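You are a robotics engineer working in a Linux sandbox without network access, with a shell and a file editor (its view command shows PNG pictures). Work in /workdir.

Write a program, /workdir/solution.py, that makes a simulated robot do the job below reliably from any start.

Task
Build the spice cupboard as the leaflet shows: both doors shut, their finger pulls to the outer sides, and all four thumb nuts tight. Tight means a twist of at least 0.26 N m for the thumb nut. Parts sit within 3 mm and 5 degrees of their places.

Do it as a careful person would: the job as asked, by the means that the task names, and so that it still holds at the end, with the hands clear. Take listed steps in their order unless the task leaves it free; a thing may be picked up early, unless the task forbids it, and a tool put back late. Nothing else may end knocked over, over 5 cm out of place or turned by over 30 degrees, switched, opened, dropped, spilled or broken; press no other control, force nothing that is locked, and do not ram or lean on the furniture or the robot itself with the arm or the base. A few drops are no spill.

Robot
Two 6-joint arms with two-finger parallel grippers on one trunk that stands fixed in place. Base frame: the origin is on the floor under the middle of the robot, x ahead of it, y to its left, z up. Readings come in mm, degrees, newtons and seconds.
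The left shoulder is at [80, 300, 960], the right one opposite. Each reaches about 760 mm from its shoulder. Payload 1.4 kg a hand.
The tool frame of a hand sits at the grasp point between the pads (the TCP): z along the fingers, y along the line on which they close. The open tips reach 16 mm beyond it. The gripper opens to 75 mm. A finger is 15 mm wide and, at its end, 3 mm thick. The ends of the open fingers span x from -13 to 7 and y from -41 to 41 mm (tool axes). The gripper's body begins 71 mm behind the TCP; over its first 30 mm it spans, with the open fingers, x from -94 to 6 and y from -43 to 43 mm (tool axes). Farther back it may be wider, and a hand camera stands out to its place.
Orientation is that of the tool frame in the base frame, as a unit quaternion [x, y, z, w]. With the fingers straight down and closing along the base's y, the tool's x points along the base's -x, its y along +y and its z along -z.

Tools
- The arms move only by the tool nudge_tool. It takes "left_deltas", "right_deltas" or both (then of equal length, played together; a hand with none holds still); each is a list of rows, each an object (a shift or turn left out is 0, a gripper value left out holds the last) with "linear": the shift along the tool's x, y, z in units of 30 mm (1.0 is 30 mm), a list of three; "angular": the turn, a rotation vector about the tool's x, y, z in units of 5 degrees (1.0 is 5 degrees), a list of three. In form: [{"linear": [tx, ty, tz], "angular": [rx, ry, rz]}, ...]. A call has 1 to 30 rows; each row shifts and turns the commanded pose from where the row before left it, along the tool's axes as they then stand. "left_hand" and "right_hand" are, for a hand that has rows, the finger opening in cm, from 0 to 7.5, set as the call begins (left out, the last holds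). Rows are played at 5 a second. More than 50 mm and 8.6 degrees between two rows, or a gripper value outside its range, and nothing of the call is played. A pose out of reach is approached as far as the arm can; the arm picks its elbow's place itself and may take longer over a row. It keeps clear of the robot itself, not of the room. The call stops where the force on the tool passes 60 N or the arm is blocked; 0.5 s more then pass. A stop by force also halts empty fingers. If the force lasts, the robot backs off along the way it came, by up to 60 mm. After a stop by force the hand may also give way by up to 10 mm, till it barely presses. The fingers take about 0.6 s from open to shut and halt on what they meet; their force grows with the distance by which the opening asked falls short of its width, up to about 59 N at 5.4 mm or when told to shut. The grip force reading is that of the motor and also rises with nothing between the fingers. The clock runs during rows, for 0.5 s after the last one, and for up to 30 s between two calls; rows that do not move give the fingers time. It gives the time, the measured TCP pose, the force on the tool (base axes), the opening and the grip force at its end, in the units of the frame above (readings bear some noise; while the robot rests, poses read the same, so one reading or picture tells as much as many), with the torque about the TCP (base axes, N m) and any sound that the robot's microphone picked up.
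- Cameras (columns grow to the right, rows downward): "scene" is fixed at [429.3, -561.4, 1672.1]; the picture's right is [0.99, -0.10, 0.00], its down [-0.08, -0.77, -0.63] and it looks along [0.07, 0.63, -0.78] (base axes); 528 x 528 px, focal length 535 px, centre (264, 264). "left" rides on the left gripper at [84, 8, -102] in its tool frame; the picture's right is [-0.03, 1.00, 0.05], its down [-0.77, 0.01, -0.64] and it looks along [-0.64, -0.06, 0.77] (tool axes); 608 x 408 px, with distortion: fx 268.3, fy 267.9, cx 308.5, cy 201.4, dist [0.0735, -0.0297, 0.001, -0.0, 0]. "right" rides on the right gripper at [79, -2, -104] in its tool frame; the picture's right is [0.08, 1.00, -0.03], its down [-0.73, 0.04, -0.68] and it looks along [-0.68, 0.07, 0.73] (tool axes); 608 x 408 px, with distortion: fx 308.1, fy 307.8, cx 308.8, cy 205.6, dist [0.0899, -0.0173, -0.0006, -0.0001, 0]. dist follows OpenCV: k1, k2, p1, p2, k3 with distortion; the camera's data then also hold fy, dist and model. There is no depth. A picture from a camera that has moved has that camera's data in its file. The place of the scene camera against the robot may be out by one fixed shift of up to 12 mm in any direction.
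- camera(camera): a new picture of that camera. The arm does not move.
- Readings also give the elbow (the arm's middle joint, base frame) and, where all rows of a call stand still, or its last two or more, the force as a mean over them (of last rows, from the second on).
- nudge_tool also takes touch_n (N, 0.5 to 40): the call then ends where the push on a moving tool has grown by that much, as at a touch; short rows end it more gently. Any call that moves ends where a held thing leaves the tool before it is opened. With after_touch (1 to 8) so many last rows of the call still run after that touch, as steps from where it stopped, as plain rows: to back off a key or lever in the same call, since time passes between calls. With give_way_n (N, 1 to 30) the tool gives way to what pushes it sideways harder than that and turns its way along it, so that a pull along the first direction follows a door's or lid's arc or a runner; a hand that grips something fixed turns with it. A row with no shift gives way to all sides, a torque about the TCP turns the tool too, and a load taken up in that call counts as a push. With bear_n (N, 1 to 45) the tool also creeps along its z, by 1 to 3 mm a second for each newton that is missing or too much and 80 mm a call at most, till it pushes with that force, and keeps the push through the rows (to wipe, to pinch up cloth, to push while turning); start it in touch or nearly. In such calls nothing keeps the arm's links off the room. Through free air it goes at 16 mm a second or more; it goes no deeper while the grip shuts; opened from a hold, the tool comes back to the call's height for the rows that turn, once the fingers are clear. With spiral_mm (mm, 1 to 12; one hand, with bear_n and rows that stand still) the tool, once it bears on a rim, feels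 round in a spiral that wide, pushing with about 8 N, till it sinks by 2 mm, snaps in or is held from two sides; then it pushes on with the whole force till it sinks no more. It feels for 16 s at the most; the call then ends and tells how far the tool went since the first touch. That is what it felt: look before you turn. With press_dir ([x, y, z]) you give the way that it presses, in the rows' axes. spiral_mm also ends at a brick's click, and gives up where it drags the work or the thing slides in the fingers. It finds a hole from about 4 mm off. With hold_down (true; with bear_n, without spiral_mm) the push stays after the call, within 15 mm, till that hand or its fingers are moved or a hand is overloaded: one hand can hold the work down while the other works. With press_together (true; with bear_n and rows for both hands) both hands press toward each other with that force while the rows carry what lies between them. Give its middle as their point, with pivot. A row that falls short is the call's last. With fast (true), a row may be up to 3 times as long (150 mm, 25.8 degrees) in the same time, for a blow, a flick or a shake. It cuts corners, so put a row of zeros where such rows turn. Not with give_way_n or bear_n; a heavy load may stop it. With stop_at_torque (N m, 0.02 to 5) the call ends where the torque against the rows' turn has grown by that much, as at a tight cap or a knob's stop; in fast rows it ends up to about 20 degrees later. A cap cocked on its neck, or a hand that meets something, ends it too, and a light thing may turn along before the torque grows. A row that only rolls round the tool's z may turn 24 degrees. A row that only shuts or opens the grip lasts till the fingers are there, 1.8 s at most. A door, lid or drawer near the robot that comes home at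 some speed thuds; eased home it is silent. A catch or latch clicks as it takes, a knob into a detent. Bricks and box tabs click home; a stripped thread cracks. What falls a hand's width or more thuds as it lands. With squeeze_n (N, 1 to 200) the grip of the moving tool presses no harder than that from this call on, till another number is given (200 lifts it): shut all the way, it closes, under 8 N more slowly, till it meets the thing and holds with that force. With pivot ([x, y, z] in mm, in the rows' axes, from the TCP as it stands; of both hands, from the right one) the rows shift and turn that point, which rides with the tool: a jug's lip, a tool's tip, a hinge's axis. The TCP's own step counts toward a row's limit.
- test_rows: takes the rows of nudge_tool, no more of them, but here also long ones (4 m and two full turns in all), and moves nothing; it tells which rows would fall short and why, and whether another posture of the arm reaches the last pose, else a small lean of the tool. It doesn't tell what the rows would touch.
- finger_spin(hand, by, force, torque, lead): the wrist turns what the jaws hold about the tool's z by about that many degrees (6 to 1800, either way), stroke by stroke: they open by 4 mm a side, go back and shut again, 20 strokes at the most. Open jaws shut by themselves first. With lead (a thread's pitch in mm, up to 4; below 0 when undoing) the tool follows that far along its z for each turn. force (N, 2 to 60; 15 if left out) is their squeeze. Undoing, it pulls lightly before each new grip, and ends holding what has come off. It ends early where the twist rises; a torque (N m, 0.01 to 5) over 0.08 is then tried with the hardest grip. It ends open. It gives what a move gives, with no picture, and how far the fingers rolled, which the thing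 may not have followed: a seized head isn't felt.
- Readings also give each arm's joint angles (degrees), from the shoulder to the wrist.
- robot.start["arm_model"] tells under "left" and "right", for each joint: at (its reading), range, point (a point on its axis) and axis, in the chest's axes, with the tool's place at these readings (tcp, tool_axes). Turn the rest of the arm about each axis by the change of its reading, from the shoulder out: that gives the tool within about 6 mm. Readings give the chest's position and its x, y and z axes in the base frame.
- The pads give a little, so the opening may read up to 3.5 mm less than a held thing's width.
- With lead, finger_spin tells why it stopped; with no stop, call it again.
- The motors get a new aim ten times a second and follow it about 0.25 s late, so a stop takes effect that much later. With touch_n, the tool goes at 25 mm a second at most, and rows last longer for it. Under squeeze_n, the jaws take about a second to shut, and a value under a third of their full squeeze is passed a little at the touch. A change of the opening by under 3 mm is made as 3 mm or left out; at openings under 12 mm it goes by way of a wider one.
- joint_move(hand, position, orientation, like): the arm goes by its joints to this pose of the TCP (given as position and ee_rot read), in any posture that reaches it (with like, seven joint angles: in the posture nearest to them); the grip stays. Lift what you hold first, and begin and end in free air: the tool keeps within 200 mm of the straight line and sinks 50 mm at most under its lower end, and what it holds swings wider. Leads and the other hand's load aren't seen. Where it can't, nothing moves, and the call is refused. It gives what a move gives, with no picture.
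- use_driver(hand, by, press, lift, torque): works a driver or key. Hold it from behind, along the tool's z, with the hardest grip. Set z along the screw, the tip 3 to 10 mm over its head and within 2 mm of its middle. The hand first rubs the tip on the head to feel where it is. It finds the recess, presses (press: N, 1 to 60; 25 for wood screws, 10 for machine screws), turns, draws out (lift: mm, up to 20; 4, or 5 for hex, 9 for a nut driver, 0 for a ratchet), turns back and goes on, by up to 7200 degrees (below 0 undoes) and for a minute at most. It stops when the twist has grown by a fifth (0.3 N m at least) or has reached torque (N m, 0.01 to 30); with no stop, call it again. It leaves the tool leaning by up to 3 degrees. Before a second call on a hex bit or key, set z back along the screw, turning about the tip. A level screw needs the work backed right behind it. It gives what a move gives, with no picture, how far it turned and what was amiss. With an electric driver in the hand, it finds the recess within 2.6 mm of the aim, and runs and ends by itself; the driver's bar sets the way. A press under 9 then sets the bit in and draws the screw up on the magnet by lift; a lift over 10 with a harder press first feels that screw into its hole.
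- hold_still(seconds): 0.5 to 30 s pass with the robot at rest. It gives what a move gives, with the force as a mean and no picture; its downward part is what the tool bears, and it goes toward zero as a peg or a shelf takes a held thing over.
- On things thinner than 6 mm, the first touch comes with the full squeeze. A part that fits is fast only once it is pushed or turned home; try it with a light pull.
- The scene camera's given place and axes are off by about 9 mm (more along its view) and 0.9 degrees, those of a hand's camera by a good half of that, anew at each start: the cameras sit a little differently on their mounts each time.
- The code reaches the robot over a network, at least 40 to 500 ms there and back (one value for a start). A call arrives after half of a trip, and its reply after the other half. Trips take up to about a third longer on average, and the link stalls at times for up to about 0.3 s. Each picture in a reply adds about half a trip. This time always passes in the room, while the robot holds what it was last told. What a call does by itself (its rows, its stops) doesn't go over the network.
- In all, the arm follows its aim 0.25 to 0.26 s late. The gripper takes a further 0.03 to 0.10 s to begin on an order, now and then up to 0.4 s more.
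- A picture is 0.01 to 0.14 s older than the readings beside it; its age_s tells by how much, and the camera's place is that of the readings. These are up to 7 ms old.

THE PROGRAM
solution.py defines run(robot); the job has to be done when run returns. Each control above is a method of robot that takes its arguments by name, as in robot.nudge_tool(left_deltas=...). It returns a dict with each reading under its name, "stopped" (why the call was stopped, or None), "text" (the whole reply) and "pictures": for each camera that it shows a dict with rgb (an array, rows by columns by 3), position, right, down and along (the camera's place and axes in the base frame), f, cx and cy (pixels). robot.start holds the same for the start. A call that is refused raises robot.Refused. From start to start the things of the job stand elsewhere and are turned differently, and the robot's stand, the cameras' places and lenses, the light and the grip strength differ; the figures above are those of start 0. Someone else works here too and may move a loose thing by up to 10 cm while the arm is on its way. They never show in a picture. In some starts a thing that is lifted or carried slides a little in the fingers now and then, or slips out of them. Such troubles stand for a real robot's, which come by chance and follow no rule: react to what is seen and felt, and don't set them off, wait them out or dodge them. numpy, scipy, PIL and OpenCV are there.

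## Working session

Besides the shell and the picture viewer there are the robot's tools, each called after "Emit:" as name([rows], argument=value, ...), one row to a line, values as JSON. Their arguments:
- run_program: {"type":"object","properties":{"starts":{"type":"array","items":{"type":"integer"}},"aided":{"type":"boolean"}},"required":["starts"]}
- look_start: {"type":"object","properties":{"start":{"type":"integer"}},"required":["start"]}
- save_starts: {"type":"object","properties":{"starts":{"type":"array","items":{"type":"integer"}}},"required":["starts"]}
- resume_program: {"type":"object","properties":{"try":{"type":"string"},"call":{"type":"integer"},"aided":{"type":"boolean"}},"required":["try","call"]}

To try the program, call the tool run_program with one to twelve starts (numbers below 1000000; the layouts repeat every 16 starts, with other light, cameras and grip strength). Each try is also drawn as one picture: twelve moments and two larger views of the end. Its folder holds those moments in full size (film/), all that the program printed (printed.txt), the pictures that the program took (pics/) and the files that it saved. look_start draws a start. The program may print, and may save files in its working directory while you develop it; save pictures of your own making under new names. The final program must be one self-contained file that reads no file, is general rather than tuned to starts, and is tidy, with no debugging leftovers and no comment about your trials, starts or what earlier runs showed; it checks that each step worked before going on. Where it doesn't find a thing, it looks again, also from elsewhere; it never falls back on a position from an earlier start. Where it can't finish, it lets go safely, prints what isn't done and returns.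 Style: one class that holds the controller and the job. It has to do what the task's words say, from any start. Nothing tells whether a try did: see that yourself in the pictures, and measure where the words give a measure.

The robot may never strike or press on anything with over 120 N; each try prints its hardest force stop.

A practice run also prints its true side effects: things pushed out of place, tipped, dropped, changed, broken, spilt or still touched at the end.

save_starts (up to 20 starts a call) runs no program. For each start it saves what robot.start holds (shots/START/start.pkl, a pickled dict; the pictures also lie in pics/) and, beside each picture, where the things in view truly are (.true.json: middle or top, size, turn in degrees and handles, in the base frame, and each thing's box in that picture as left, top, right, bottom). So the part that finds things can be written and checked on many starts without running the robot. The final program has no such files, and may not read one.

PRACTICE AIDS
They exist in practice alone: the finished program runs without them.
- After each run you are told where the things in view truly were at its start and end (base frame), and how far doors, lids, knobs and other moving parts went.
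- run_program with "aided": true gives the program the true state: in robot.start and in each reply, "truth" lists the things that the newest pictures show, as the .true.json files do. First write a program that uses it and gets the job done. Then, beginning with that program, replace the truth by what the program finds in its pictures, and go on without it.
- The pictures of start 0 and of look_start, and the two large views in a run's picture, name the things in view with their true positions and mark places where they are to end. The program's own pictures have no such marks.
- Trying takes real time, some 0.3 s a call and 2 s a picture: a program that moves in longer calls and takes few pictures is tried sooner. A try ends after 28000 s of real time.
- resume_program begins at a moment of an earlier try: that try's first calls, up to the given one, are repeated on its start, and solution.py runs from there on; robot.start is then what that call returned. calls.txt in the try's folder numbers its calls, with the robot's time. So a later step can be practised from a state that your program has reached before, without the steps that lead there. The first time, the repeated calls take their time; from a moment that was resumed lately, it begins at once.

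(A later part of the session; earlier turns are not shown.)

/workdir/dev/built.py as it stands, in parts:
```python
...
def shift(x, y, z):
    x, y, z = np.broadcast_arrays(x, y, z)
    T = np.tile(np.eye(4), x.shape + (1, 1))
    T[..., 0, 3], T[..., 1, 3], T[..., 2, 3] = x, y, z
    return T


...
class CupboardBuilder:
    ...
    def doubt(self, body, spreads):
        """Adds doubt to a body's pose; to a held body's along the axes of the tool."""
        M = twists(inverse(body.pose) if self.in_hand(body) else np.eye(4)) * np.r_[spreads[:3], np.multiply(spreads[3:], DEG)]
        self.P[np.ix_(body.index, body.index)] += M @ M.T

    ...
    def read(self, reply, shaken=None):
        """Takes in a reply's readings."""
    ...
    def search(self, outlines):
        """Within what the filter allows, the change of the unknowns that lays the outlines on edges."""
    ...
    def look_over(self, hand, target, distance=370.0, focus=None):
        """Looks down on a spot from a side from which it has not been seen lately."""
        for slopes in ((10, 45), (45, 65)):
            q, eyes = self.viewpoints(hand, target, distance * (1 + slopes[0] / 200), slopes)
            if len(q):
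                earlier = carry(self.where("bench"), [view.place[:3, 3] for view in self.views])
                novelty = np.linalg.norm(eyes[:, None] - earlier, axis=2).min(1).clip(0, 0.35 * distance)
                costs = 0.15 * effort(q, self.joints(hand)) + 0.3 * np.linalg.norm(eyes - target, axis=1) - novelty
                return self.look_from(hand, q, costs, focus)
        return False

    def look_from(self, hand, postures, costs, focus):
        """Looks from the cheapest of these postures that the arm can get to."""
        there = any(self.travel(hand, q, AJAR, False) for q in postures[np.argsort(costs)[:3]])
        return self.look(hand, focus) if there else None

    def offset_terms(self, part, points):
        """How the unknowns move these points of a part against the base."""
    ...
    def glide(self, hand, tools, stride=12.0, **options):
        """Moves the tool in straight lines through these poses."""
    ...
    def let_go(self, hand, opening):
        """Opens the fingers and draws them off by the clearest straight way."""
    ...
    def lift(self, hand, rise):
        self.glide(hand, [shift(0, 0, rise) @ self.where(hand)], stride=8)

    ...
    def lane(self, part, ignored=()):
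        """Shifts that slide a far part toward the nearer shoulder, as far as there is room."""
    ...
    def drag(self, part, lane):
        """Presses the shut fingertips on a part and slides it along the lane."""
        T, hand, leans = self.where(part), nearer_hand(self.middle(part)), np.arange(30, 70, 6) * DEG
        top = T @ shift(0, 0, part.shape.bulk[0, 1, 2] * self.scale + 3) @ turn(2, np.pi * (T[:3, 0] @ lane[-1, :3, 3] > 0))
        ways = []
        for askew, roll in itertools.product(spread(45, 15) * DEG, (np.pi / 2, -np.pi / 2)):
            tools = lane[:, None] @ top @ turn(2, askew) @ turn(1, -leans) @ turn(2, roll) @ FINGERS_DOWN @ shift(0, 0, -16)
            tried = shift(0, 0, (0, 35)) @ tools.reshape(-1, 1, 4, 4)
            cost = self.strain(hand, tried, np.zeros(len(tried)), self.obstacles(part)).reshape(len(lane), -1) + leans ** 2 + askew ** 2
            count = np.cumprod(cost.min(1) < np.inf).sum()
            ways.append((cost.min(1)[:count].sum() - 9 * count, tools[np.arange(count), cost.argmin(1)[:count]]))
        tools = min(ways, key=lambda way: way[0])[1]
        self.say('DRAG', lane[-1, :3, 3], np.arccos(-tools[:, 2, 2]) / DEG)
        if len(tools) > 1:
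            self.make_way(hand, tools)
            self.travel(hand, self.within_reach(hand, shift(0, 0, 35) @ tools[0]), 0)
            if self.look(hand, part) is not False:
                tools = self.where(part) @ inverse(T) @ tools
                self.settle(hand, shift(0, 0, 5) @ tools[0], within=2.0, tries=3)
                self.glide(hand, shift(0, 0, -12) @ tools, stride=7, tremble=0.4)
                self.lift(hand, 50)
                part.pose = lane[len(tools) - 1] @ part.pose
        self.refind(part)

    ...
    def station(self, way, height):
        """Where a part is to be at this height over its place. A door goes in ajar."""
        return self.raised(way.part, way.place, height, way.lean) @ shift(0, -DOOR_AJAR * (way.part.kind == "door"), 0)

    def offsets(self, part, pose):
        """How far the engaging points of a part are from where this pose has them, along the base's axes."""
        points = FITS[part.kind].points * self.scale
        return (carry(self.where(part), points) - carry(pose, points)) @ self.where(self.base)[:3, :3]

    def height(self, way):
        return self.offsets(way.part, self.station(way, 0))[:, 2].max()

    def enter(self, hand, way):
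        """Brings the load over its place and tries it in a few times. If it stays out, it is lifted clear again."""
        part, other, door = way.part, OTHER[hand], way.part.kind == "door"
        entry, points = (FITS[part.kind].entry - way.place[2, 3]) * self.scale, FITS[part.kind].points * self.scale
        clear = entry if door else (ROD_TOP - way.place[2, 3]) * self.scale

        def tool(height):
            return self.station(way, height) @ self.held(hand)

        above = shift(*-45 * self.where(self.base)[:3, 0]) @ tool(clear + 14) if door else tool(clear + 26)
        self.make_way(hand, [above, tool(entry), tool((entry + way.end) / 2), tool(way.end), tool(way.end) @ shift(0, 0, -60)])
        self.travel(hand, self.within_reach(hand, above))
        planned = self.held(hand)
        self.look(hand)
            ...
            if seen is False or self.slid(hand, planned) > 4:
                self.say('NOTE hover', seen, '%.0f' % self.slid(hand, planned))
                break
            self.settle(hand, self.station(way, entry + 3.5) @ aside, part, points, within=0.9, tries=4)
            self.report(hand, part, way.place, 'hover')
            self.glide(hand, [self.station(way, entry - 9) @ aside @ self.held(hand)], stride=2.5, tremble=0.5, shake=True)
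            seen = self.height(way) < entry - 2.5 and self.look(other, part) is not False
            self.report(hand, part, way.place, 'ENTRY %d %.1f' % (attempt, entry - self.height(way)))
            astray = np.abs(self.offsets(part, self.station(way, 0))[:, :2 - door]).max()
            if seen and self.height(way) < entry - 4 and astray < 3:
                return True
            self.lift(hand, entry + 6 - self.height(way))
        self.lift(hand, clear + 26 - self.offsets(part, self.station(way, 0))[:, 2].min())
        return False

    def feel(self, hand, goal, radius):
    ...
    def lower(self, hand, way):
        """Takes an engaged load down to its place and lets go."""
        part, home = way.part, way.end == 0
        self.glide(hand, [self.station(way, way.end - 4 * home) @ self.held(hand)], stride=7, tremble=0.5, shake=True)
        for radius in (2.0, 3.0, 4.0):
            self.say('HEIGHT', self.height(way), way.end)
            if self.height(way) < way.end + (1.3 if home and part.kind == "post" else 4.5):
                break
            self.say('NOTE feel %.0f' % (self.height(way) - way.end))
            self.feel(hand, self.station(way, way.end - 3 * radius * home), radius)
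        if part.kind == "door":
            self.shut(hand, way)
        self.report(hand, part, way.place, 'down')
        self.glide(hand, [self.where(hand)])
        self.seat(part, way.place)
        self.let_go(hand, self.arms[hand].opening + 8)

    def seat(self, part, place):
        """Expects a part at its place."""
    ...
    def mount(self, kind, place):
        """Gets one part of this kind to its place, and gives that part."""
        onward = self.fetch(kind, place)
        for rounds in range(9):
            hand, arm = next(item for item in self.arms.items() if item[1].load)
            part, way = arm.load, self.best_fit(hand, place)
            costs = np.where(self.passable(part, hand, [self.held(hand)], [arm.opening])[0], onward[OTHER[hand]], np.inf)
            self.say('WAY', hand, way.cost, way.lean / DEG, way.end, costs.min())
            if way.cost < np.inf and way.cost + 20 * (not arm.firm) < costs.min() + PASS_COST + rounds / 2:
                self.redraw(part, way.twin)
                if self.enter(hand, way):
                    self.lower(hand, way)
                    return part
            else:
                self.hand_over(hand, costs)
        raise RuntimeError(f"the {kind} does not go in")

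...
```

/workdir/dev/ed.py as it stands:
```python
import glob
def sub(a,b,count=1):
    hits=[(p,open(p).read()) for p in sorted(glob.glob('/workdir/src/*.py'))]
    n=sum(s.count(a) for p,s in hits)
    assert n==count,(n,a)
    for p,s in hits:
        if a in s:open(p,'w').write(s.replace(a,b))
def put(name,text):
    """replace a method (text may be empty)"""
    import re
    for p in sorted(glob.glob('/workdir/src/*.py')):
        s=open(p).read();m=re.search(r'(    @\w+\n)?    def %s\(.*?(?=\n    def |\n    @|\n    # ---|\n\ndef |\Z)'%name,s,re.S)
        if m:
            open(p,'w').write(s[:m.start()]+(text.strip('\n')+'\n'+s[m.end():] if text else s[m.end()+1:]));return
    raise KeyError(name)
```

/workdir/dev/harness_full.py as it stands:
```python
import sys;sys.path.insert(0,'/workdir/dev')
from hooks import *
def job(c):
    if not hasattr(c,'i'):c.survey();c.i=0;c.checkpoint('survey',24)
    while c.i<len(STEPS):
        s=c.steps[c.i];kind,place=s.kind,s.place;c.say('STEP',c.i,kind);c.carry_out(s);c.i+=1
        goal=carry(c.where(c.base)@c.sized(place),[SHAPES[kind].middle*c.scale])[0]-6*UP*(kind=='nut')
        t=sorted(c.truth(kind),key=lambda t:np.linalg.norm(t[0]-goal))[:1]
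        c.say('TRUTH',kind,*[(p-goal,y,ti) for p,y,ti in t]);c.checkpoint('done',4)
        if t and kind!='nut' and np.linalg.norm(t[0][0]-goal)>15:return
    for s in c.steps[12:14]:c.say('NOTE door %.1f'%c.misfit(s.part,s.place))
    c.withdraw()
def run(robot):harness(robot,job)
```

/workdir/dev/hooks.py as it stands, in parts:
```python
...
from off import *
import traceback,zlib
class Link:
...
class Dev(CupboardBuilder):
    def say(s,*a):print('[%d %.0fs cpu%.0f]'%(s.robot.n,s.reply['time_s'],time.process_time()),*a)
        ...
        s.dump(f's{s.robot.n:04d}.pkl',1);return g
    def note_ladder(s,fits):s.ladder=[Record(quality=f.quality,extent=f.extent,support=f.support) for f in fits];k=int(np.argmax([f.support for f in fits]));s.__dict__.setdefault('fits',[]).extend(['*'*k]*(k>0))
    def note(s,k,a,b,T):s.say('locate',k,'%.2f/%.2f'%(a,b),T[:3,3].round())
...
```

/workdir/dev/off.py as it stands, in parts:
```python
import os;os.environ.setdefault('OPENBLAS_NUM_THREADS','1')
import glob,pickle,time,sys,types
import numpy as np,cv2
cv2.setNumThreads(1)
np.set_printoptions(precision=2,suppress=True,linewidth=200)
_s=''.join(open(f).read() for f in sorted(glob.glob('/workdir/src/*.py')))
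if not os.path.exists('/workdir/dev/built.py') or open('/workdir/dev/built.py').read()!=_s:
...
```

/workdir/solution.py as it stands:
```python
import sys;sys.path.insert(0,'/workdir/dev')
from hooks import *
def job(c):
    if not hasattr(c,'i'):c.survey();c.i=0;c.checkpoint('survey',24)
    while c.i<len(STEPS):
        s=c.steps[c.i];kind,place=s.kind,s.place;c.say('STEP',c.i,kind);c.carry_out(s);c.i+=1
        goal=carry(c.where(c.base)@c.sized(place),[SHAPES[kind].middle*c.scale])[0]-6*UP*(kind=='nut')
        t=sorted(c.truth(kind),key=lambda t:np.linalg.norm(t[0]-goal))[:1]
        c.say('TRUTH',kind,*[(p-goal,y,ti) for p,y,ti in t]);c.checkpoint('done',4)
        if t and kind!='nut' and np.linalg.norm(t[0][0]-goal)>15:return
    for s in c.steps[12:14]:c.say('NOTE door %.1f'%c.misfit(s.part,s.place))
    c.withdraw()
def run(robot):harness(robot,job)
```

```bash
cd /workdir && sed -n 112,250p src/20_vision.py; sed -n 58,90p src/10_state.py; cat t61.py; sh st.sh 020_104 7 | grep -v "^ \|settle" | head -90 | cut -c1-150
```

```text
            shown += [(body, which)] * (len(which) >= 4)
        return shown

    def outline(self, view, shown):
        """Where the shown edge pieces should be in the picture, and how the unknowns move them."""
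        pose, camera_twists = self.camera_frame(view)
        columns = []
        for number, (body, which) in enumerate(shown):
            rows = body.shape.edges[which]
            T, J = self.frame(body)
            points, along = self.edge_points(body, rows, pose[:3, 3])
            probed = self.project(view, pose, points[:, None] + np.r_[np.zeros((1, 3)), 0.1 * np.eye(3)])[0]
            G = np.swapaxes(probed[:, 1:] - probed[:, :1], 1, 2) * 10
            A = (np.concatenate([G, np.cross(points[:, None], G)], -1).reshape(-1, 6) @ (J - camera_twists))
            if view.pose is None:
                A[:, self.size] = (G @ (rows[:, :3] @ T[:3, :3].T)[..., None]).ravel() * body.shape.scaled
            span = (G @ along[..., None])[..., 0] * rows[:, 6:7]
            noise = np.hypot(0.3, 0.25 * np.linalg.norm(G[:, 0], axis=1) * body.shape.scaled)
            columns.append((probed[:, 0], span, noise, A.reshape(len(rows), 2, -1), body.shape.labels[which] + 1000 * number))
        pixels, span, noise, A, label = (np.concatenate(c) for c in zip(*columns))
        length = 2 * np.linalg.norm(span, axis=1)
        return Record(view=view, pixels=pixels, span=span, normal=unit(span)[:, ::-1] * (-1, 1), A=A, length=length,
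                      noise=noise, share=length / (12 + np.bincount(label, length)[label] / 4))

    @staticmethod
    def direction_bins(span):
        return np.round(np.arctan2(span[..., 1], span[..., 0]) * DIRECTIONS / np.pi).astype(int) % DIRECTIONS

    def search(self, outlines):
        """Within what the filter allows, the change of the unknowns that lays the outlines on edges."""
        share, A, pixels, span = (np.concatenate([getattr(e, name) for e in outlines])
                                  for name in ("share", "A", "pixels", "span"))
        pick = np.sort(self.rng.choice(len(share), min(len(share), 220), replace=False, p=share / share.sum()))
        ends = np.searchsorted(pick, np.cumsum([0] + [len(e.length) for e in outlines]))
        A = A[pick].reshape(-1, len(self.x))
        used = np.flatnonzero(np.abs(A).max(0) > 1e-9)
        values, vectors = np.linalg.eigh(self.P[np.ix_(used, used)])
        U, S, _ = np.linalg.svd(A[:, used] @ (vectors * np.sqrt(values.clip(0))), full_matrices=False)
        reach = S / np.sqrt(len(pick))
        n = min(6, int((reach > 0.3).sum()))
        if reach[0] < 0.7:
            return np.zeros(len(self.x))
        modes, reach = (U[:, :n] * S[:n]).T.astype(np.float32), reach[:n]
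        bins = self.direction_bins(span[pick])
        weight = np.maximum(share[pick], share.sum() / 220 * (len(share) > 220)).astype(np.float32)
        rest = (pixels[pick] + 0.5).astype(np.float32)

        def score(z, tolerance):
            at = ((z.astype(np.float32) @ modes).reshape(len(z), -1, 2) + rest).astype(np.int32)
            near = np.maximum(0, 1 - np.arange(256, dtype=np.float32) / (10 * tolerance))
            total = 0
            for e, a, b in zip(outlines, ends, ends[1:]):
                high, wide = e.view.rgb.shape[:2]
                cells = (bins[a:b] * high + at[:, a:b, 1].clip(0, high - 1)) * wide + at[:, a:b, 0].clip(0, wide - 1)
                total = total + near[e.view.distance.ravel()[cells]] @ weight[a:b]
            return total / weight.sum() - 0.003 * (z ** 2).sum(1)

        count = int(np.clip(np.prod(1 + reach / 1.5) * 60, 150, 6000))
        z = np.r_[np.zeros((1, n)), self.rng.normal(0, 1.4, (count, n))]
        tolerance = np.clip(reach[0] / 2.5, 2.0, 9.0)
        for keep in (24, 16, 10, 6, 4, 3, 2, 1)[0 if reach[0] > 4 else 3:]:
            ranked = z[np.argsort(-score(z, tolerance))[:400]]
            best = []
            while len(ranked) and len(best) < keep:
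                best.append(ranked[0])
                ranked = ranked[np.linalg.norm((ranked - ranked[0]) * reach, axis=1) > tolerance]
            step = np.minimum(0.35 * tolerance / reach, 0.7)
            z = np.r_[best, np.repeat(best, 100, 0) + self.rng.normal(0, 1, (100 * len(best), n)) * step
                      * self.rng.uniform(0.2, 1, (100 * len(best), 1))]
            tolerance = max(2.0, tolerance * 0.72)
        z = z[score(z, tolerance).argmax()]
        return self.P @ (A.T @ (U[:, :n] @ (z / S[:n])))

    @staticmethod
    def measure(view, edges, window):
        """Across each edge piece: how far the picture's edge lies, how clear it is, and its bright side."""
        steps = np.arange(-5, 5.01, 0.5)
        at = (edges.pixels[:, None, None] + edges.normal[:, None, None] * steps[:, None, None]
              + edges.span[:, None, None] * np.linspace(-0.75, 0.75, 5)[:, None])
        at = at.reshape(len(at), -1, 2).astype(np.float32)
        profile = cv2.remap(view.rgb.astype(np.float32), at, None, cv2.INTER_CUBIC, borderMode=cv2.BORDER_REPLICATE)
        profile = profile.reshape(len(at), len(steps), 5, 3).mean(2)
        slope = (profile[:, 3:] - profile[:, :-3]) / 1.5
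        steps = steps[3:] - 0.75
        strength = np.sqrt((slope ** 2).mean(-1))
        left, middle, right = strength[:, :-2], strength[:, 1:-1], strength[:, 2:]
        peak = (middle >= left) & (middle > right) & (middle > 1.2 + 1.2 * view.grain)
        peak &= middle > 0.2 * strength.max(1, keepdims=True)
        merit = peak * np.sqrt(middle) * np.exp(-0.5 * (steps[1:-1] / window) ** 2)
        k = (np.arange(len(at)), merit.argmax(1))
        offset = steps[1:-1][k[1]] + 0.25 * (right[k] - left[k]) / np.maximum(2 * middle[k] - left[k] - right[k], 1e-6)
        clarity = peak[k] * middle[k] / (middle[k] + 3 + 2 * view.grain)
        return np.where(peak[k], offset, 9.0), clarity, np.tanh(slope[:, 1:-1][k].mean(-1) / 25)

    def narrowed(self, H, weight):
        """The Kalman gain of these measurements, as a function, and the doubt that they leave."""
        used = np.flatnonzero(np.abs(H).max(0) > 1e-9)
        H = H[:, used]
        information = H.T @ (H * weight[:, None])
        K = self.P[:, used] @ np.linalg.inv(np.eye(len(used)) + information @ self.P[np.ix_(used, used)])
        P = self.P - K @ information @ self.P[used]
        return lambda offset: K @ (H.T @ (weight * offset)), (P + P.T) / 2

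    def refine(self, sights, start):
        """An iterated Kalman update from this first guess; nothing is committed."""
        prior = self.x
        self.x = prior + start
        for window in (1.8, 1.2, 0.9, 0.8):
            outlines = [self.outline(*sight) for sight in sights]
            for e in outlines:
                offset, clarity, bright = self.measure(e.view, e, window)
                glare = self.glare[e.view.camera]
                e.H = (e.normal[:, None] @ e.A)[:, 0]
                e.H[:, glare] = -bright * (e.view.pose is None)
                e.offset = offset + bright * self.x[glare]
                e.weight = e.share * clarity * np.maximum(0, 1 - (e.offset / (2 * window)) ** 2) ** 2 / e.noise ** 2
            H, offset, weight, length, share = (np.concatenate([getattr(e, name) for e in outlines])
                                                for name in ("H", "offset", "weight", "length", "share"))
            gain, P = self.narrowed(H, weight)
            self.x = prior + gain(offset + H @ (self.x - prior))
        x, self.x = self.x, prior
        met = np.abs(offset) < 0.8
        return Record(x=x, P=P, outlines=outlines, extent=length.sum(), quality=length @ met / length.sum(), support=share @ (met - 0.4))

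    def match(self, views, bodies):
        """Fits these bodies together to the pictures."""
        prior, start = self.x, np.zeros(len(self.x))
        for first in (True, False):
            self.x = prior + start
            sights = [(view, shown) for view in views if (shown := self.visible(view, bodies))]
            self.x = prior
            if not sights:
                return Record(quality=0.0, extent=0.0, support=0.0)
            if first:
                start = self.search([self.outline(*sight) for sight in sights])
            if not start.any():
                break
        return self.refine(sights, start)

    def size_of(self, body):
        return 1 + body.shape.scaled * self.x[self.size]

    def new_body(self, kind, pose, spreads, parent="bench"):
        body = Record(number=len(self.x), kind=kind, placed=False, slot=None, shape=SHAPES[kind], index=self.unknowns(np.zeros(6)))
        self.attach(body, parent, pose, spreads)
        return body

    def attach(self, body, parent, pose, spreads):
        """Gives a body a new pose on the bench, the base or a hand; spreads in mm and degrees."""
        body.parent, body.pose = parent, pose
        self.loosen(body.index, np.r_[spreads[:3], np.multiply(spreads[3:], DEG)], keep=0.0)

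    def in_hand(self, body):
        return any(arm.load is body for arm in self.arms.values())

    def state(self, part):
        return "held" if self.in_hand(part) else "placed" if part.placed else "racked" if part.parent in self.racks else "loose"

    def doubt(self, body, spreads):
        """Adds doubt to a body's pose; to a held body's along the axes of the tool."""
        M = twists(inverse(body.pose) if self.in_hand(body) else np.eye(4)) * np.r_[spreads[:3], np.multiply(spreads[3:], DEG)]
        self.P[np.ix_(body.index, body.index)] += M @ M.T

    def redraw(self, body, twin):
        """Describes a symmetric body in axes that are turned by one of its symmetries."""
        M, index = twists(twin), body.index
        body.pose, self.x[index] = body.pose @ inverse(twin), M @ self.x[index]
        self.P[index] = M @ self.P[index]
        self.P[:, index] = self.P[:, index] @ M.T

    @staticmethod
    def sharpened(hand, q, tool, turn_weight):
"""t61 RUN a b: held part estimate vs truth in base axes"""
import sys;sys.path.insert(0,'dev')
from t40 import *
run,a,b=sys.argv[1],int(sys.argv[2]),int(sys.argv[3])
for f in sorted(glob.glob(f"runs/{run.replace('_','_start')}*/s*.pkl")):
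    n=int(f[-8:-4])
    if a<=n<=b:
        c=light(f)
        for h,arm in c.arms.items():
            p=arm.load
            if p and c.truth(p.kind):
                t=min(c.truth(p.kind),key=lambda t:np.linalg.norm(t[0]-c.middle(p)));H=c.held(h)
                print(n,h[0],'err',((c.middle(p)-t[0])@c.where(p)[:3,:3]).round(1),'tcp in part',H[:3,3].round(),'z',H[:3,2].round(2),'tilt',t[2],'open',arm.opening)
[288 679s] STEP 7 track
[288 679s] DRAG [-40. 0.07 0. ] [29.42 29.42 29.42 29.42 29.42]
[290 686s] look left track 0.80/809 0.81/2066
[297 707s] WIDER 0.61 0.68
[297 707s] look left 0.93/196 0.61/3432
[299 710s] look left 1.00/196 0.65/3067
[301 711s] look left 1.00/196 0.80/3018
[301 711s] locate track 0.98/0.90 [614. 299. 1.]
[301 711s] locate track 0.90/0.82 [614. 335. 2.]
[301 711s] PLAN track left 4.4554846152355845 117 -12.0
[303 714s] look left track 1.00/208 0.85/3710 * 0.74/1554
[306 722s] look left track 1.00/208 0.79/3309 * 0.71/1667
[308 726s] look left track 1.00/208 0.87/2920 * 0.77/2090
[311 735s] gripped 15.1 15.601558954216955 [-0.77 0. 0.01 0. -0. -0. ]
[312 736s] WAY left 0.18352147205460573 0.0 0.0 inf
[314 740s] look left 0.74/1489
[316 744s] look right track 1.00/179 0.83/2114 0.77/1803
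[316 744s] watch [4.06 2.18 4.45] [0.66 0.32 0.15] moved [-4.45 1.59 -2.3 ] [-0.39 1.64 -0.44]
[320 756s] WIDER 0.64 0.61
[320 756s] look left 0.64/2850
[322 759s] look right track 0.89/179 0.86/5862 * 0.77/274
[322 759s] watch [0.69 0.4 0.2 ] [0.7 0.52 0.48] moved [1.16 0.33 8.7 ] [ 0.04 0.52 -0.59]
[325 770s] look right track 1.00/179 0.91/3044 0.97/1804
[325 770s] watch [0.7 0.52 0.48] [0.48 0.36 0.12] moved [ 1.71 0.53 -2.93] [ 0.87 0.44 -0.4 ]
[325 770s] NOTE hover True 6
[326 773s] WAY left 0.577437333199997 0.0 11.802100600257887 inf
[329 779s] look left 0.75/1772
[331 783s] look right track 0.96/179 0.85/4869 0.66/368
[331 783s] watch [0.51 0.42 0.17] [0.4 0.33 0.16] moved [ 0.19 -0.57 0.45] [-0.36 -0.58 1.78]
[334 791s] look left 0.72/2401
[336 794s] look right track 0.92/179 0.84/3369 0.62/143
[336 794s] watch [0.41 0.36 0.16] [0.35 0.24 0.15] moved [ 0.04 -0.4 0.07] [-0.25 -0.41 -0.21]
[338 801s] REPORT hover track [ -0.12 -0.06 130.5 -0.1 -0.04 -0.02] F [0.3, -0.4, -0.4] open 14.6
[339 806s] REPORT ENTRY 0 1.0 track [ 2.72 -0.25 124.65 0.23 -1.5 0.04] F [-0.3, 0.4, 1.1] open 14.6
[342 810s] look left 0.68/2675
[343 810s] look right track 0.96/179 0.83/3304 0.78/168
[347 824s] REPORT hover track [ -0.8 0.06 130.43 -0.06 0.01 -0. ] F [0.2, -0.4, 0.0] open 14.6
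[348 828s] REPORT ENTRY 1 1.8 track [ 1.12 -0.89 124.14 0.04 -1. -0.1 ] F [-1.4, 1.0, -0.2] open 14.6
[351 833s] look left 0.70/2641
[353 837s] look right track 0.72/179 0.87/4383 0.74/443
[353 837s] watch [0.34 0.25 0.16] [0.29 0.24 0.15] moved [0.17 0.2 0.34] [-0.26 0.2 0.24]
[353 837s] REPORT hover track [ 0.68 -0.23 130.14 0. -0.22 -0.11] F [-0.8, 0.5, -0.2] open 14.6
[354 842s] REPORT ENTRY 2 2.5 track [ 2.14 -0.6 123.1 0.24 -1.12 -0.05] F [-1.5, 0.4, -1.6] open 14.6
[357 846s] look left 0.69/2958
[358 846s] look right track 0.84/179 0.89/4287 0.80/427
[360 854s] REPORT hover track [ -0.72 -0.82 128.68 -0.1 0.05 -0.07] F [-1.8, 0.5, -0.1] open 14.6
[362 858s] look right track 0.91/179 0.90/4247 * 0.79/439
[362 858s] REPORT ENTRY 3 1.9 track [ 1.18 -0.86 123.87 -0.15 -1.06 -1.19] F [1.0, 0.3, 1.2] open 14.6
[365 863s] look left 0.73/2793
[367 869s] look right track 0.95/179 0.83/4399 0.89/1417
[367 869s] watch [0.64 0.87 1.56] [0.55 0.25 0.12] moved [-0.27 1.34 2.58] [-0.03 1.38 -1.37]
[369 874s] look right track 1.00/179 0.83/5251 * 0.79/822
[369 874s] watch [0.55 0.25 0.12] [0.46 0.36 0.19] moved [-0.5 2.53 0.29] [-0.69 2.54 -0.01]
[369 874s] NOTE hover True 6
[370 877s] WAY left 1.239657867989576 0.0 11.80143324657449 5.360380892733281
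[373 881s] look left 0.82/1702
[375 887s] look right track 0.86/179 0.82/4215 0.79/276
[375 887s] watch [0.49 0.42 0.22] [0.41 0.28 0.21] moved [0.35 0.43 0.46] [1.07 0.44 0.2 ]
[379 898s] look left 0.70/2483
[381 904s] look right track 0.94/179 0.85/3808 0.97/948
[381 904s] watch [0.42 0.28 0.21] [0.32 0.18 0.14] moved [ 0.13 -0.02 -0.19] [ 0.27 -0.02 -0.06]
[381 904s] REPORT hover track [ -0.13 0.34 129.7 -0.06 0.37 0.08] F [-0.4, 0.8, -0.6] open 14.6
[383 908s] look right track 0.94/179 0.86/3678 0.97/834
[383 908s] REPORT ENTRY 0 11.0 track [ -0.58 -0.99 114.94 -0.02 -0.21 -0.29] F [0.9, -0.3, -0.6] open 14.6
[385 916s] HEIGHT 13.050169266582365 11.80143324657449
[385 916s] REPORT down track [ 0.62 -1.11 12.75 0.16 -0.65 -0.25] F [1.1, -1.5, -0.9] open 14.6
[389 921s] look left track 1.00/205 0.82/4947 0.34/780X
[390 921s] look right track 1.00/179 0.89/3452 0.52/638
[390 921s] REPORT SEAT False 1.87 track [ 0. -0. 0. 0. 0. 0.] F [1.6, -1.3, -0.3] open 22.6
[392 926s] look left track 1.00/195 0.87/2690 0.50/1440
[392 926s] watch [1.87 0.63 0.88] [0.84 0.5 0.57] moved [-1.44 0.1 -3.6 ] [ 0.63 0.11 -4.72]
[394 929s] look right track 1.00/179 0.84/4087 0.77/1923
[394 929s] watch [1.87 0.63 0.88] [0.58 0.24 0.21] moved [-0.2 -0.17 7.08] [ 0.71 -0.16 5.17]
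[394 929s] REPORT SEAT True 0.60 track [-0.05 -0.05 -4.8 0.39 -0.29 0.45] F [-2.8, 1.3, 0.1] open 5.2
[396 934s] look left track 1.00/195 0.84/5200 * 0.23/1201X
[396 934s] watch [1.87 0.63 0.88] [1.87 0.63 0.88] moved [0. 0. 0.] [ 0. -0. 0.]
[398 937s] look right track 0.96/180 0.82/4660 0.84/1366
[398 937s] watch [1.87 0.63 0.88] [0.61 0.44 0.31] moved [ 0.48 -0. -3.31] [-1.23 0.01 -3.95]
[398 937s] REPORT SEAT True 0.47 track [ 0.41 0.1 -4.79 0.45 -0.84 -0.2 ] F [-0.9, 1.1, -0.7] open 5.2
[398 937s] MISFIT track 2.3949423713870055
[398 937s] PLAN track left inf 0 0.0
[398 937s] TROUBLE the track is out of reach
[399 937s] look left track 0.97/195 0.76/5198 0.18/1532X
[400 937s] look right track 0.96/180 0.82/4644 0.79/1393
[400 937s] REPORT SEAT True 0.44 track [-0.14 -0.03 -4. -0.08 0.31 -0.79] F [-0.9, 1.1, -0.7] open 5.2
[402 940s] look left track 0.97/195 0.74/5878 * 0.26/955X
[402 940s] watch [1.87 0.63 0.88] [1.87 0.63 0.88] moved [-0. 0. -0.] [-0. 0. 0.]
[404 944s] look right track 0.96/179 0.86/5259 0.63/701
[404 944s] watch [1.87 0.63 0.88] [0.59 0.48 0.5 ] moved [ 0.55 -0.12 -3.75] [-1.11 -0.11 -2.8 ]
[404 944s] REPORT SEAT True 0.30 track [-0.09 0.09 -4.05 -0.22 0.49 -0.89] F [-0.7, -0.2, -0.1] open 5.2
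```

```bash
cd /workdir && cat > e1.py <<'E'
import sys;sys.path.insert(0,'dev')
from ed import *
sub('''        """Presses the shut fingertips on a part and slides it along the lane."""''',
'''        """Slides a part along the lane with the shut fingertips pressed on it or, if it is narrow, hooked behind it."""''')
sub('''@ lane[-1, :3, 3] > 0))
        ways = []
''','''@ lane[-1, :3, 3] > 0))
        top, ways = top @ shift(14 * (part.kind == "track"), 0, 0), []
''')
sub('''                self.glide(hand, shift(0, 0, -12) @ tools, stride=7, tremble=0.4)
''','''                self.glide(hand, shift(0, 0, -12) @ np.r_[tools, lane[1] @ tools[-1:]], stride=7, tremble=0.4)
''')
sub('''    def enter(self, hand, way):
''','''    def astray(self, way):
        """How far the load is beside the line that it is to go down; a door may be anywhere along its groove."""
        return np.abs(self.offsets(way.part, self.station(way, 0))[:, :2 - (way.part.kind == "door")]).max()

    def clear_height(self, way):
        """How far over its place a part is free to move sideways."""
        return ((FITS["door"].entry if way.part.kind == "door" else ROD_TOP) - way.place[2, 3]) * self.scale

    def enter(self, hand, way):
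''')
sub('''        """Brings the load over its place and tries it in a few times. If it stays out, it is lifted clear again."""
        part, other, door = way.part, OTHER[hand], way.part.kind == "door"
''','''        """Brings the load over its place and tries it in a few times. Tells whether it has engaged."""
        part, other, door, clear = way.part, OTHER[hand], way.part.kind == "door", self.clear_height(way)
''')
sub('''        clear = entry if door else (ROD_TOP - way.place[2, 3]) * self.scale
''','')
sub('''            astray = np.abs(self.offsets(part, self.station(way, 0))[:, :2 - door]).max()
            if seen and self.height(way) < entry - 4 and astray < 3:
''','''            if seen and self.height(way) < entry - 4 and self.astray(way) < 3:
''')
sub('''        self.lift(hand, clear + 26 - self.offsets(part, self.station(way, 0))[:, 2].min())
        return False
''','''        return False

    def back_out(self, hand, way):
        """Lifts a load clear that has not gone in, and doubts what it was guided by."""
        self.lift(hand, max(1, self.clear_height(way) + 26 - self.offsets(way.part, self.station(way, 0))[:, 2].min()))
        self.doubt(way.part, (3, 0.5, 3, 0.5, 2, 0.5))
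        self.doubt(self.base, (1.5, 1.5, 0.7, 0.1, 0.1, 0.4))
''')
sub('''        """Takes an engaged load down to its place and lets go."""''','''        """Takes an engaged load down to its place and lets go. Tells whether it stayed engaged."""''')
sub('''stride=7, tremble=0.5, shake=True)
        for radius in (2.0, 3.0, 4.0):
''','''stride=7, tremble=0.5, shake=True)
        self.say('ASTRAY', self.astray(way))
        if self.astray(way) > 7 and not part.placed:
            return False
        for radius in (2.0, 3.0, 4.0):
''')
sub('''        self.let_go(hand, self.arms[hand].opening + 8)
''','''        self.let_go(hand, self.arms[hand].opening + 8)
        return True
''')
sub('''                if self.enter(hand, way):
                    self.lower(hand, way)
                    return part
''','''                if self.enter(hand, way) and self.lower(hand, way):
                    return part
                self.back_out(hand, way)
''')
E
python e1.py && grep -h "REPORT down" runs/019_*/log.txt runs/020_*/log.txt | python -c "
import sys,re,collections
import numpy as np
D=collections.defaultdict(list)
for l in sys.stdin:
    m=re.search(r'down (.*?) \[(.*?)\]',l);v=np.array(m[2].split(),float);D[m[1]].append(v)
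for k,v in D.items():v=np.array(v);print(k,len(v),np.sort(np.abs(v[:,0]))[-4:],np.sort(np.abs(v[:,1]))[-4:])
"; cat t37.py dev/fake.py; grep -n "self.say\|self.checkpoint\|self.report\|self.note" src/*.py | wc -l
```

```text
post 64 [ 3.58  4.22  4.4  19.93] [1.85 2.35 3.15 4.34]
long plank 27 [1.79 1.95 2.15 2.71] [1.89 2.15 2.18 2.48]
short plank 50 [2.39 2.6  2.83 2.91] [1.55 1.83 2.04 2.12]
track 12 [1.07 1.08 1.84 2.09] [1.87 1.92 2.13 2.47]
shelf 11 [1.12 1.2  1.9  1.97] [1.79 1.93 2.12 2.2 ]
door 17 [1.09 1.25 1.45 1.77] [1.91 2.02 3.04 4.15]
top 7 [1.52 1.83 1.9  2.34] [1.39 1.41 1.59 2.23]
rail 7 [0.62 0.77 0.8  1.44] [1.69 1.82 1.9  1.99]
nut 24 [1.1  1.11 1.11 1.42] [1.31 1.38 1.39 1.52]
import sys;sys.path.insert(0,'dev')
from fake import *
from t24 import world
for n in map(int,sys.argv[1:]):
    c=faked(world(n));c.strays=[];c.target=.5;t=time.process_time();log=[];c.say=lambda *a:log.append(a)
    for a in c.arms.values():a.firm=False
    try:
        for i,(kind,place) in enumerate(STEPS):c.carry_out(Record(kind=kind,place=place,part=None))
    except RuntimeError as e:print('FAIL',i,kind,e)
    print(n,'cpu %.0f sim %.0f calls %d looks %d'%(time.process_time()-t,c.reply['time_s'],c.robot.n,c.looks),[str(a[1]) for a in log if a[0]=='TROUBLE'],sum(a[0]=='PASS' for a in log),[(a[1][0],a[2],round(a[3])) for a in log if a[0]=='SCREW'],flush=True)
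"""kinematic stand-in for the robot, to catch slips in the code before a run"""
from hooks import *
class Fake:
    Refused=KeyError;start=None
    def __init__(s,c):
        s.c=c;s.t=0;s.T={h:forward(h,a.q) for h,a in c.arms.items()};s.g={h:a.opening for h,a in c.arms.items()};s.w=10;s.tq=0
        for h,a in c.arms.items():a.command=s.T[h]
    def nudge_tool(s,**k):
        r={'text':'','stopped':None};s.tq=(s.tq+.1)%1
        for h,sd in SIDE.items():
            for row in k.get(h+'_deltas',[]):
                assert np.linalg.norm(row['linear'])*30<50 and np.linalg.norm(row['angular'])*5<8.6,row
                s.T[h]=s.T[h]@motion(np.r_[np.array(row['linear'])*30,np.array(row['angular'])*5*DEG]);s.t+=.2
            if h+'_hand' in k:s.g[h]=k[h+'_hand']*10 or s.w
            q=backward(h,s.T[h])/DEG
            r.update({h+'_joint angles':[-sd*q[0],q[1],0,q[2],q[3],90+sd*q[4],sd*q[5]],h+'_position':s.T[h][:3,3].copy(),h+'_ee_rot':Rotation.from_matrix(s.T[h][:3,:3]).as_quat(),h+'_opening':s.g[h],h+'_ft_force':[0,0,0],h+'_ft_torque':[0,0,s.tq]})
        s.t+=.7;r['time_s']=s.t;return r
def faked(c):
    f=Fake(c);c.robot=Link(f);c.dump=lambda *a:0;c.looks=0
    def look(*a):c.looks+=1;return True
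    c.look=look;c.follow=lambda *a:True;c.unsure=lambda *a:.1;take=c.take
    def t(hand,part,k,*a):f.w=c.grasps(part).width[k]-.7;return take(hand,part,k,*a)
    c.take=t
    for v in c.views:v.place=np.eye(4)
    return c
26
```

```bash
cd /workdir && sed -n 1,156p src/00_head.py; sed -n 1,57p src/10_state.py; cat sm.py
```

```text
"""Builds the spice cupboard with two soft arms.

All parts are tracked by matching the edges of their models to the pictures. One Kalman filter
holds their poses together with the errors of both arms and of all cameras. A planner picks hand and
grasp and, where needed, passes a part from hand to hand. While one hand fits a part, the camera of
the other one watches. Lengths are in mm, angles in rad.
"""
import itertools
from types import SimpleNamespace as Record

import cv2
import numpy as np
from scipy.optimize import least_squares
from scipy.spatial import ConvexHull
from scipy.spatial.transform import Rotation

DEG = np.pi / 180
UP = np.array([0.0, 0.0, 1.0])
SIDE = {"left": 1.0, "right": -1.0}
OTHER = {"left": "right", "right": "left"}


# ---------------------------------------------------------------- rigid motions

def turn(axis, angle):
    angle = np.asarray(angle, float)
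    T = np.tile(np.eye(4), angle.shape + (1, 1))
    i, j = (axis + 1) % 3, (axis + 2) % 3
    T[..., i, i] = T[..., j, j] = np.cos(angle)
    T[..., j, i] = np.sin(angle)
    T[..., i, j] = -T[..., j, i]
    return T


def shift(x, y, z):
    x, y, z = np.broadcast_arrays(x, y, z)
    T = np.tile(np.eye(4), x.shape + (1, 1))
    T[..., 0, 3], T[..., 1, 3], T[..., 2, 3] = x, y, z
    return T


def inverse(T):
    out = np.array(T)
    out[..., :3, :3] = np.swapaxes(T[..., :3, :3], -1, -2)
    out[..., :3, 3:] = -out[..., :3, :3] @ T[..., :3, 3:]
    return out


def carry(T, points):
    """The points (n, 3) moved by one or many poses."""
    return np.asarray(points) @ np.swapaxes(T[..., :3, :3], -1, -2) + T[..., None, :3, 3]


def motion(six):
    """A pose from a shift and a rotation vector."""
    T = shift(*six[:3])
    T[:3, :3] = cv2.Rodrigues(np.array(six[3:], float))[0]
    return T


def six_of(T):
    return np.r_[T[:3, 3], Rotation.from_matrix(T[:3, :3]).as_rotvec()]


def twists(T):
    """Columns: the world twists of small shifts along and turns about a frame's axes."""
    R = T[:3, :3]
    x, y, z = T[:3, 3]
    out = np.zeros((6, 6))
    out[:3, :3] = out[3:, 3:] = R
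    out[:3, 3:] = np.array([[0, -z, y], [z, 0, -x], [-y, x, 0]]) @ R
    return out


def unit(v):
    return v / (np.linalg.norm(v, axis=-1, keepdims=True) + 1e-12)


def heading(T):
    return np.arctan2(T[1, 0] - T[0, 1], T[0, 0] + T[1, 1])


# ---------------------------------------------------------------- the arm

UPPER_ARM, FOREARM, ELBOW_BEND, WRIST, HAND, CRANK = 264.0, 252.24, 13.76 * DEG, 74.0, 166.3, 44.0
JOINT_LOW = np.array([-100, -65, 29, -84, -76, -114]) * DEG
JOINT_HIGH = np.array([100, 110, 160, 85, 76, 114]) * DEG
JOINT_SPARE = np.array([5, 5, 9, 4, 8, 5]) * DEG
SHAKE = np.outer(np.linspace(1, 0, 12) * (-1) ** np.arange(12), [0.35, 0.5, -0.5, 0.4, 0.4, 0.4]) * DEG
LEVERS = np.array([500, 450, 350, 260, 200, 130])
UPRIGHT = np.array([0, 0, 80, 70, 0, 0]) * DEG
FINGERS_DOWN = np.diag([-1.0, 1.0, -1.0, 1.0])
JOINT_AXES = (2, 1, 1, 1, 0, 2)
# How far the joints lie from their readings. The trim moves the tool as a shifted and turned shoulder would.
WOBBLE = np.array([0.05, 0.04, 0.04, 0.08, 0.08, 0.08]) * DEG
OFFSET = np.array([2, 0.5, 0.4, 2.5, 2.5, 2.5]) * DEG
SAG = np.array([0, 0.52, 0.2, 0.47, 0.53, 0]) * DEG
PLAY = np.array([0.1, 0, 0, 0.06, 0.08, 0.05]) * DEG
TRIM, TRIM_LIMIT = np.array([12, 5, 4, 0.3 * DEG, 1.2 * DEG, 2.2 * DEG]), 8 * DEG


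def shoulder(hand):
    return np.array([60.0, 300.0 * SIDE[hand], 960.0])


def nearer_hand(spot):
    return "left" if spot[1] > 0 else "right"


def links(hand, q):
    """The frames of the six joints and of the tool."""
    offsets = (shoulder(hand), (20, 0, 0), (0, 0, UPPER_ARM), (0, 0, FOREARM), (0, 0, -WRIST), (0, 0, 0))
    zeros = (0, 0, -ELBOW_BEND, ELBOW_BEND - np.pi, 0, 0)
    frames = [np.eye(4)]
    for j in range(6):
        frames.append(frames[-1] @ shift(*offsets[j]) @ turn(JOINT_AXES[j], q[..., j] + zeros[j]))
    return np.array(frames[1:] + [frames[-1] @ shift(-CRANK, 0, -HAND) @ FINGERS_DOWN])


def forward(hand, q):
    return links(hand, np.asarray(q))[-1]


def backward(hand, T):
    """Joint angles for tool poses. Beyond reach the elbow comes out below its range."""
    z, x = T[..., :3, 2], T[..., :3, 0]
    w = T[..., :3, 3] - HAND * z - CRANK * x - shoulder(hand)
    swing = np.arctan2(w[..., 1], w[..., 0])
    c, s = np.cos(swing), np.sin(swing)
    aside = np.arcsin(np.clip(c * z[..., 1] - s * z[..., 0], -1, 1))
    pitch = np.arctan2(c * z[..., 0] + s * z[..., 1], -z[..., 2])
    out = np.hypot(w[..., 0], w[..., 1]) - 20 - WRIST * np.sin(pitch)
    up = w[..., 2] + WRIST * np.cos(pitch)
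    cosine = (out ** 2 + up ** 2 - UPPER_ARM ** 2 - FOREARM ** 2) / (2 * UPPER_ARM * FOREARM)
    elbow = np.arccos(np.clip(cosine, -1, 1))
    lift = np.arctan2(out, up) - np.arctan2(FOREARM * np.sin(elbow), UPPER_ARM + FOREARM * np.cos(elbow))
    wrist = (turn(2, swing) @ turn(1, -pitch) @ turn(0, aside))[..., :3, :3]
    roll = np.arctan2(-(wrist[..., 1] * x).sum(-1), -(wrist[..., 0] * x).sum(-1))
    elbow = elbow + ELBOW_BEND
    return np.stack([swing, lift, elbow, np.pi - pitch - lift - elbow, aside, roll], -1)


def effort(a, b):
    """About how far the arm moves between two postures."""
    return np.linalg.norm(np.subtract(a, b) * LEVERS, axis=-1)


def joint_room(q):
    return np.minimum(q - JOINT_LOW, JOINT_HIGH - q).min(-1)


def joint_twists(frames):
    axes = np.stack([T[..., :3, a] for T, a in zip(frames, JOINT_AXES)], -1)
    return np.concatenate([np.cross(np.stack(frames[:6, ..., :3, 3], -1), axes, axis=-2), axes], -2)




class CupboardBuilder:
    """The controller and the job."""

    def __init__(self, robot):
        self.robot = robot
        self.rng = np.random.default_rng(0)
        self.x, self.P = np.zeros(0), np.zeros((0, 0))
        self.size, self.level = self.unknowns([0.04, 10])
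        self.scene = self.unknowns([12, 12, 14] + [0.9 * DEG] * 3)
        self.glare = {camera: self.unknowns([0.15])[0] for camera in ("scene", *SIDE)}
        self.arms, self.lenses, self.holds, self.base, self.bench_edges, self.memory = {}, {}, {}, None, None, 26
        self.bodies, self.racks, self.views, self.unseen, self.strays = [], [], [], [], []
        self.steps = [Record(kind=kind, place=place, part=None, done=False) for kind, place in STEPS]
        for hand in SIDE:
            errors = self.unknowns(np.r_[WOBBLE, OFFSET, 0.3 * SAG, 0.4 * PLAY, TRIM])
            self.x[errors[12:24]] = np.r_[SAG, PLAY]
            self.arms[hand] = Record(
                errors=errors, wobble=errors[:6], mount=self.unknowns([3.5, 3.5, 8] + [0.35 * DEG] * 3),
                fingers=[self.new_body(side + " finger", np.eye(4), [0.15, 0.1, 0.15, 0, 0, 0], hand) for side in SIDE],
                q=None, drift=np.zeros(6), load=None, firm=False, ahead=[])
        self.read(robot.start)
        for hand, arm in self.arms.items():
            arm.command = forward(hand, arm.q)
            arm.camera = inverse(arm.command) @ self.given_pose(robot.start["pictures"][hand])
            for x, z in ((250, 760), (450, 760), (350, 960)):
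                self.trust(hand, shift(x, shoulder(hand)[1], z) @ FINGERS_DOWN)
        self.first_doubt = self.P.copy()

    # ------------------------------------------------------------ what is known

    def unknowns(self, spreads):
        """Adds unknowns to the filter and returns their indices."""
        first = len(self.x)
        self.x = np.r_[self.x, np.zeros(len(spreads))]
        self.P = np.pad(self.P, (0, len(spreads)))
        index = np.arange(first, len(self.x))
        self.loosen(index, spreads)
        return index

    def loosen(self, index, spreads, keep=1.0):
        """Keeps this share of some unknowns and adds fresh doubt to them."""
        keep = np.broadcast_to(keep, len(index))
        self.x[index] *= keep
        self.P[index] *= keep[:, None]
        self.P[:, index] *= keep
        self.P[index, index] += np.square(spreads)

    @property
    def scale(self):
        return 1 + self.x[self.size]

    @property
    def bench(self):
        return BENCH_GUESS + self.x[self.level]

"""one line a step"""
import sys,glob,re
for a in sys.argv[1:]:
  for d in sorted(glob.glob('runs/'+(a.replace('_','_start') if '_' in a else a+'_')+'*')):
    o=[]
    for l in open(d+'/log.txt'):
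        w=l.split()
        if l.startswith('  !'):
            if w[2]!='None':o.append('!'+w[1]+':'+w[2])
            continue
        if 'Error' in l and not l.startswith(' '):o.append('\n   '+l.strip()[:90]);continue
        if len(w)<4 or not l.startswith('['):continue
        n=w[0][1:];t=w[3]
        if t=='STEP':o.append('| %s%s@%s'%(w[4],w[5][:3],n))
        elif t=='PLAN':o.append(w[-4][0]+('%+.0f'%float(w[-1]) if float(w[-1]) else ''))
        elif t=='PASS':o.append('>')
        elif t=='TROUBLE':o.append('{%s %s}'%(n,' '.join(w[4:]).replace('the ','')[:34]))
        elif t=='REPORT' and w[4]=='ENTRY':o.append('e%.0f'%float(w[6]))
        elif t=='MISFIT':o.append('m%.1f'%float(w[-1]))
        elif t=='NOTE':o.append('<'+' '.join(w[4:])+'>')
        elif t=='TRUTH':
            m=re.search(r'\[([^\[\]]*)\]\)',l)
            if not m:o.append('T?')
            else:
                v=[round(float(x)) for x in m.group(1).split(',')]
                if max(map(abs,v))>3:o.append('T'+str(v).replace(' ',''))
        elif t=='END':o.append('END '+' '.join(w[:3]))
    print(d[5:],*o)
```

```bash
cd /workdir && cat > build.py <<'E'
"""build.py dev|final [out]: one self-contained file from src/"""
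import sys,glob,ast,re
src=''.join(open(f).read() for f in sorted(glob.glob('/workdir/src/*.py')))
mode=sys.argv[1];out=sys.argv[2] if len(sys.argv)>2 else '/workdir/solution.py'
if mode=='final':
    drop=set()
    for n in ast.walk(ast.parse(src)):
        if isinstance(n,ast.Expr) and isinstance(n.value,ast.Call) and isinstance(n.value.func,ast.Attribute) and n.value.func.attr in('say','checkpoint','report','note','note_ladder'):
            drop|=set(range(n.lineno-1,n.end_lineno))
    src=''.join(l for i,l in enumerate(src.splitlines(True)) if i not in drop)
    src=re.sub(r'\n{4,}','\n\n\n',src);src=re.sub(r'\n{3,}(    )',r'\n\n\1',src)
    tree=ast.parse(src)
    loads={n.id for n in ast.walk(tree) if isinstance(n,ast.Name) and isinstance(n.ctx,ast.Load)}|{n.attr for n in ast.walk(tree) if isinstance(n,ast.Attribute) and isinstance(n.ctx,ast.Load)}
    for n in ast.walk(tree):
        if isinstance(n,ast.FunctionDef):
            if n.name not in loads|{'run','__init__'}:print('unused function',n.name)
            own={m.id for m in ast.walk(n) if isinstance(m,ast.Name) and isinstance(m.ctx,ast.Load)}
            for m in ast.walk(n):
                name=m.id if isinstance(m,ast.Name) and isinstance(m.ctx,ast.Store) else m.arg if isinstance(m,ast.arg) else '_'
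                if name not in own|{'_'}:print('unused local',n.name,name)
        elif isinstance(n,ast.Name) and n.id not in loads|{'_'}:print('unused name',n.id)
        elif isinstance(n,ast.Attribute) and n.attr not in loads:print('unused attribute',n.attr)
        elif isinstance(n,ast.alias) and (n.asname or n.name) not in loads:print('unused import',n.name)
    L=src.splitlines();print(len(L),'lines; over 120:',sum(len(l)>120 for l in L),'longest',max(map(len,L)))
else:
    h=open('/workdir/dev/hooks.py').read();h=h[h.index('import traceback'):]
    j=open('/workdir/dev/harness_full.py').read();j=j[j.index('def job'):]
    src="import os;os.environ.setdefault('OPENBLAS_NUM_THREADS','1')\n"+src+'\nimport glob,pickle,time,sys\ncv2.setNumThreads(1)\nnp.set_printoptions(precision=2,suppress=True,linewidth=200)\n'+h+j
    ast.parse(src)
open(out,'w').write(src)
E
python build.py final v/final.py; python build.py dev; (python t37.py 0 > v/o1 2>&1 & python t37.py 4 > v/o2 2>&1; wait); cat v/o1 v/o2; cat t59.py
```

```text
unused local fixed self
2167 lines; over 120: 48 longest 139
0 cpu 141 sim 2274 calls 890 looks 346 [] 14 [('l', 97.5, 40), ('r', 60.0, 70), ('l', 165.0, 10), ('r', 105.0, 60)]
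4 cpu 146 sim 2079 calls 769 looks 318 [] 7 [('l', 97.5, 50), ('r', 105.0, 50), ('l', 135.0, 30), ('r', 157.5, 20)]
"""dry run of the track step"""
import sys;sys.path.insert(0,'dev')
from fake import *
from t45 import upto
ims=[]
def plan(c,im,th):
    px=lambda p:np.c_[(780-p[:,1])*.4,(1000-p[:,0])*.4].astype(np.int32)
    for b in c.racks+c.bodies:
        for _,t in c.blocks(b):cv2.polylines(im,[cv2.convexHull(px(t))],True,{'track':(255,0,0),'rail':(0,150,0)}.get(b.kind,(0,0,0)),th if b.kind in('track','rail') else 1)
for n in map(int,sys.argv[1:]):
    c=faked(upto(n,7));c.strays=[];log=[];c.say=lambda *a:a[0] in('PLAN','DRAG','SET DOWN','TROUBLE') and print('  ',*a)
    for b in c.bodies:b.slot=None
    c.bench_edges=ConvexHull(np.concatenate([t[:,:2] for b in c.bodies+c.racks if b.kind!='leaflet' for _,t in c.blocks(b)])).equations
    c.refind=lambda p:0;print(n);im=np.full((330,480,3),255,np.uint8);plan(c,im,1);pu=c.pick_up
    def pick(p):
        if p.part.kind=='track':plan(c,im,2)
        pu(p)
    c.pick_up=pick
    try:
        c.fetch('track',STEPS[7][1]);t=c.arms['left'].load;c.seat(t,STEPS[7][1]);c.arms['left'].load=None;c.fetch('shelf',STEPS[8][1]);plan(c,im,1);r=c.spares('rail');p=c.best_pick(r);print('   rail later',p.cost,p.lean/DEG)
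    except RuntimeError as e:print('FAIL',e)
    cv2.putText(im,str(n),(4,18),0,.6,(0,0,0));ims.append(im)
save(ims,nc=4)
```

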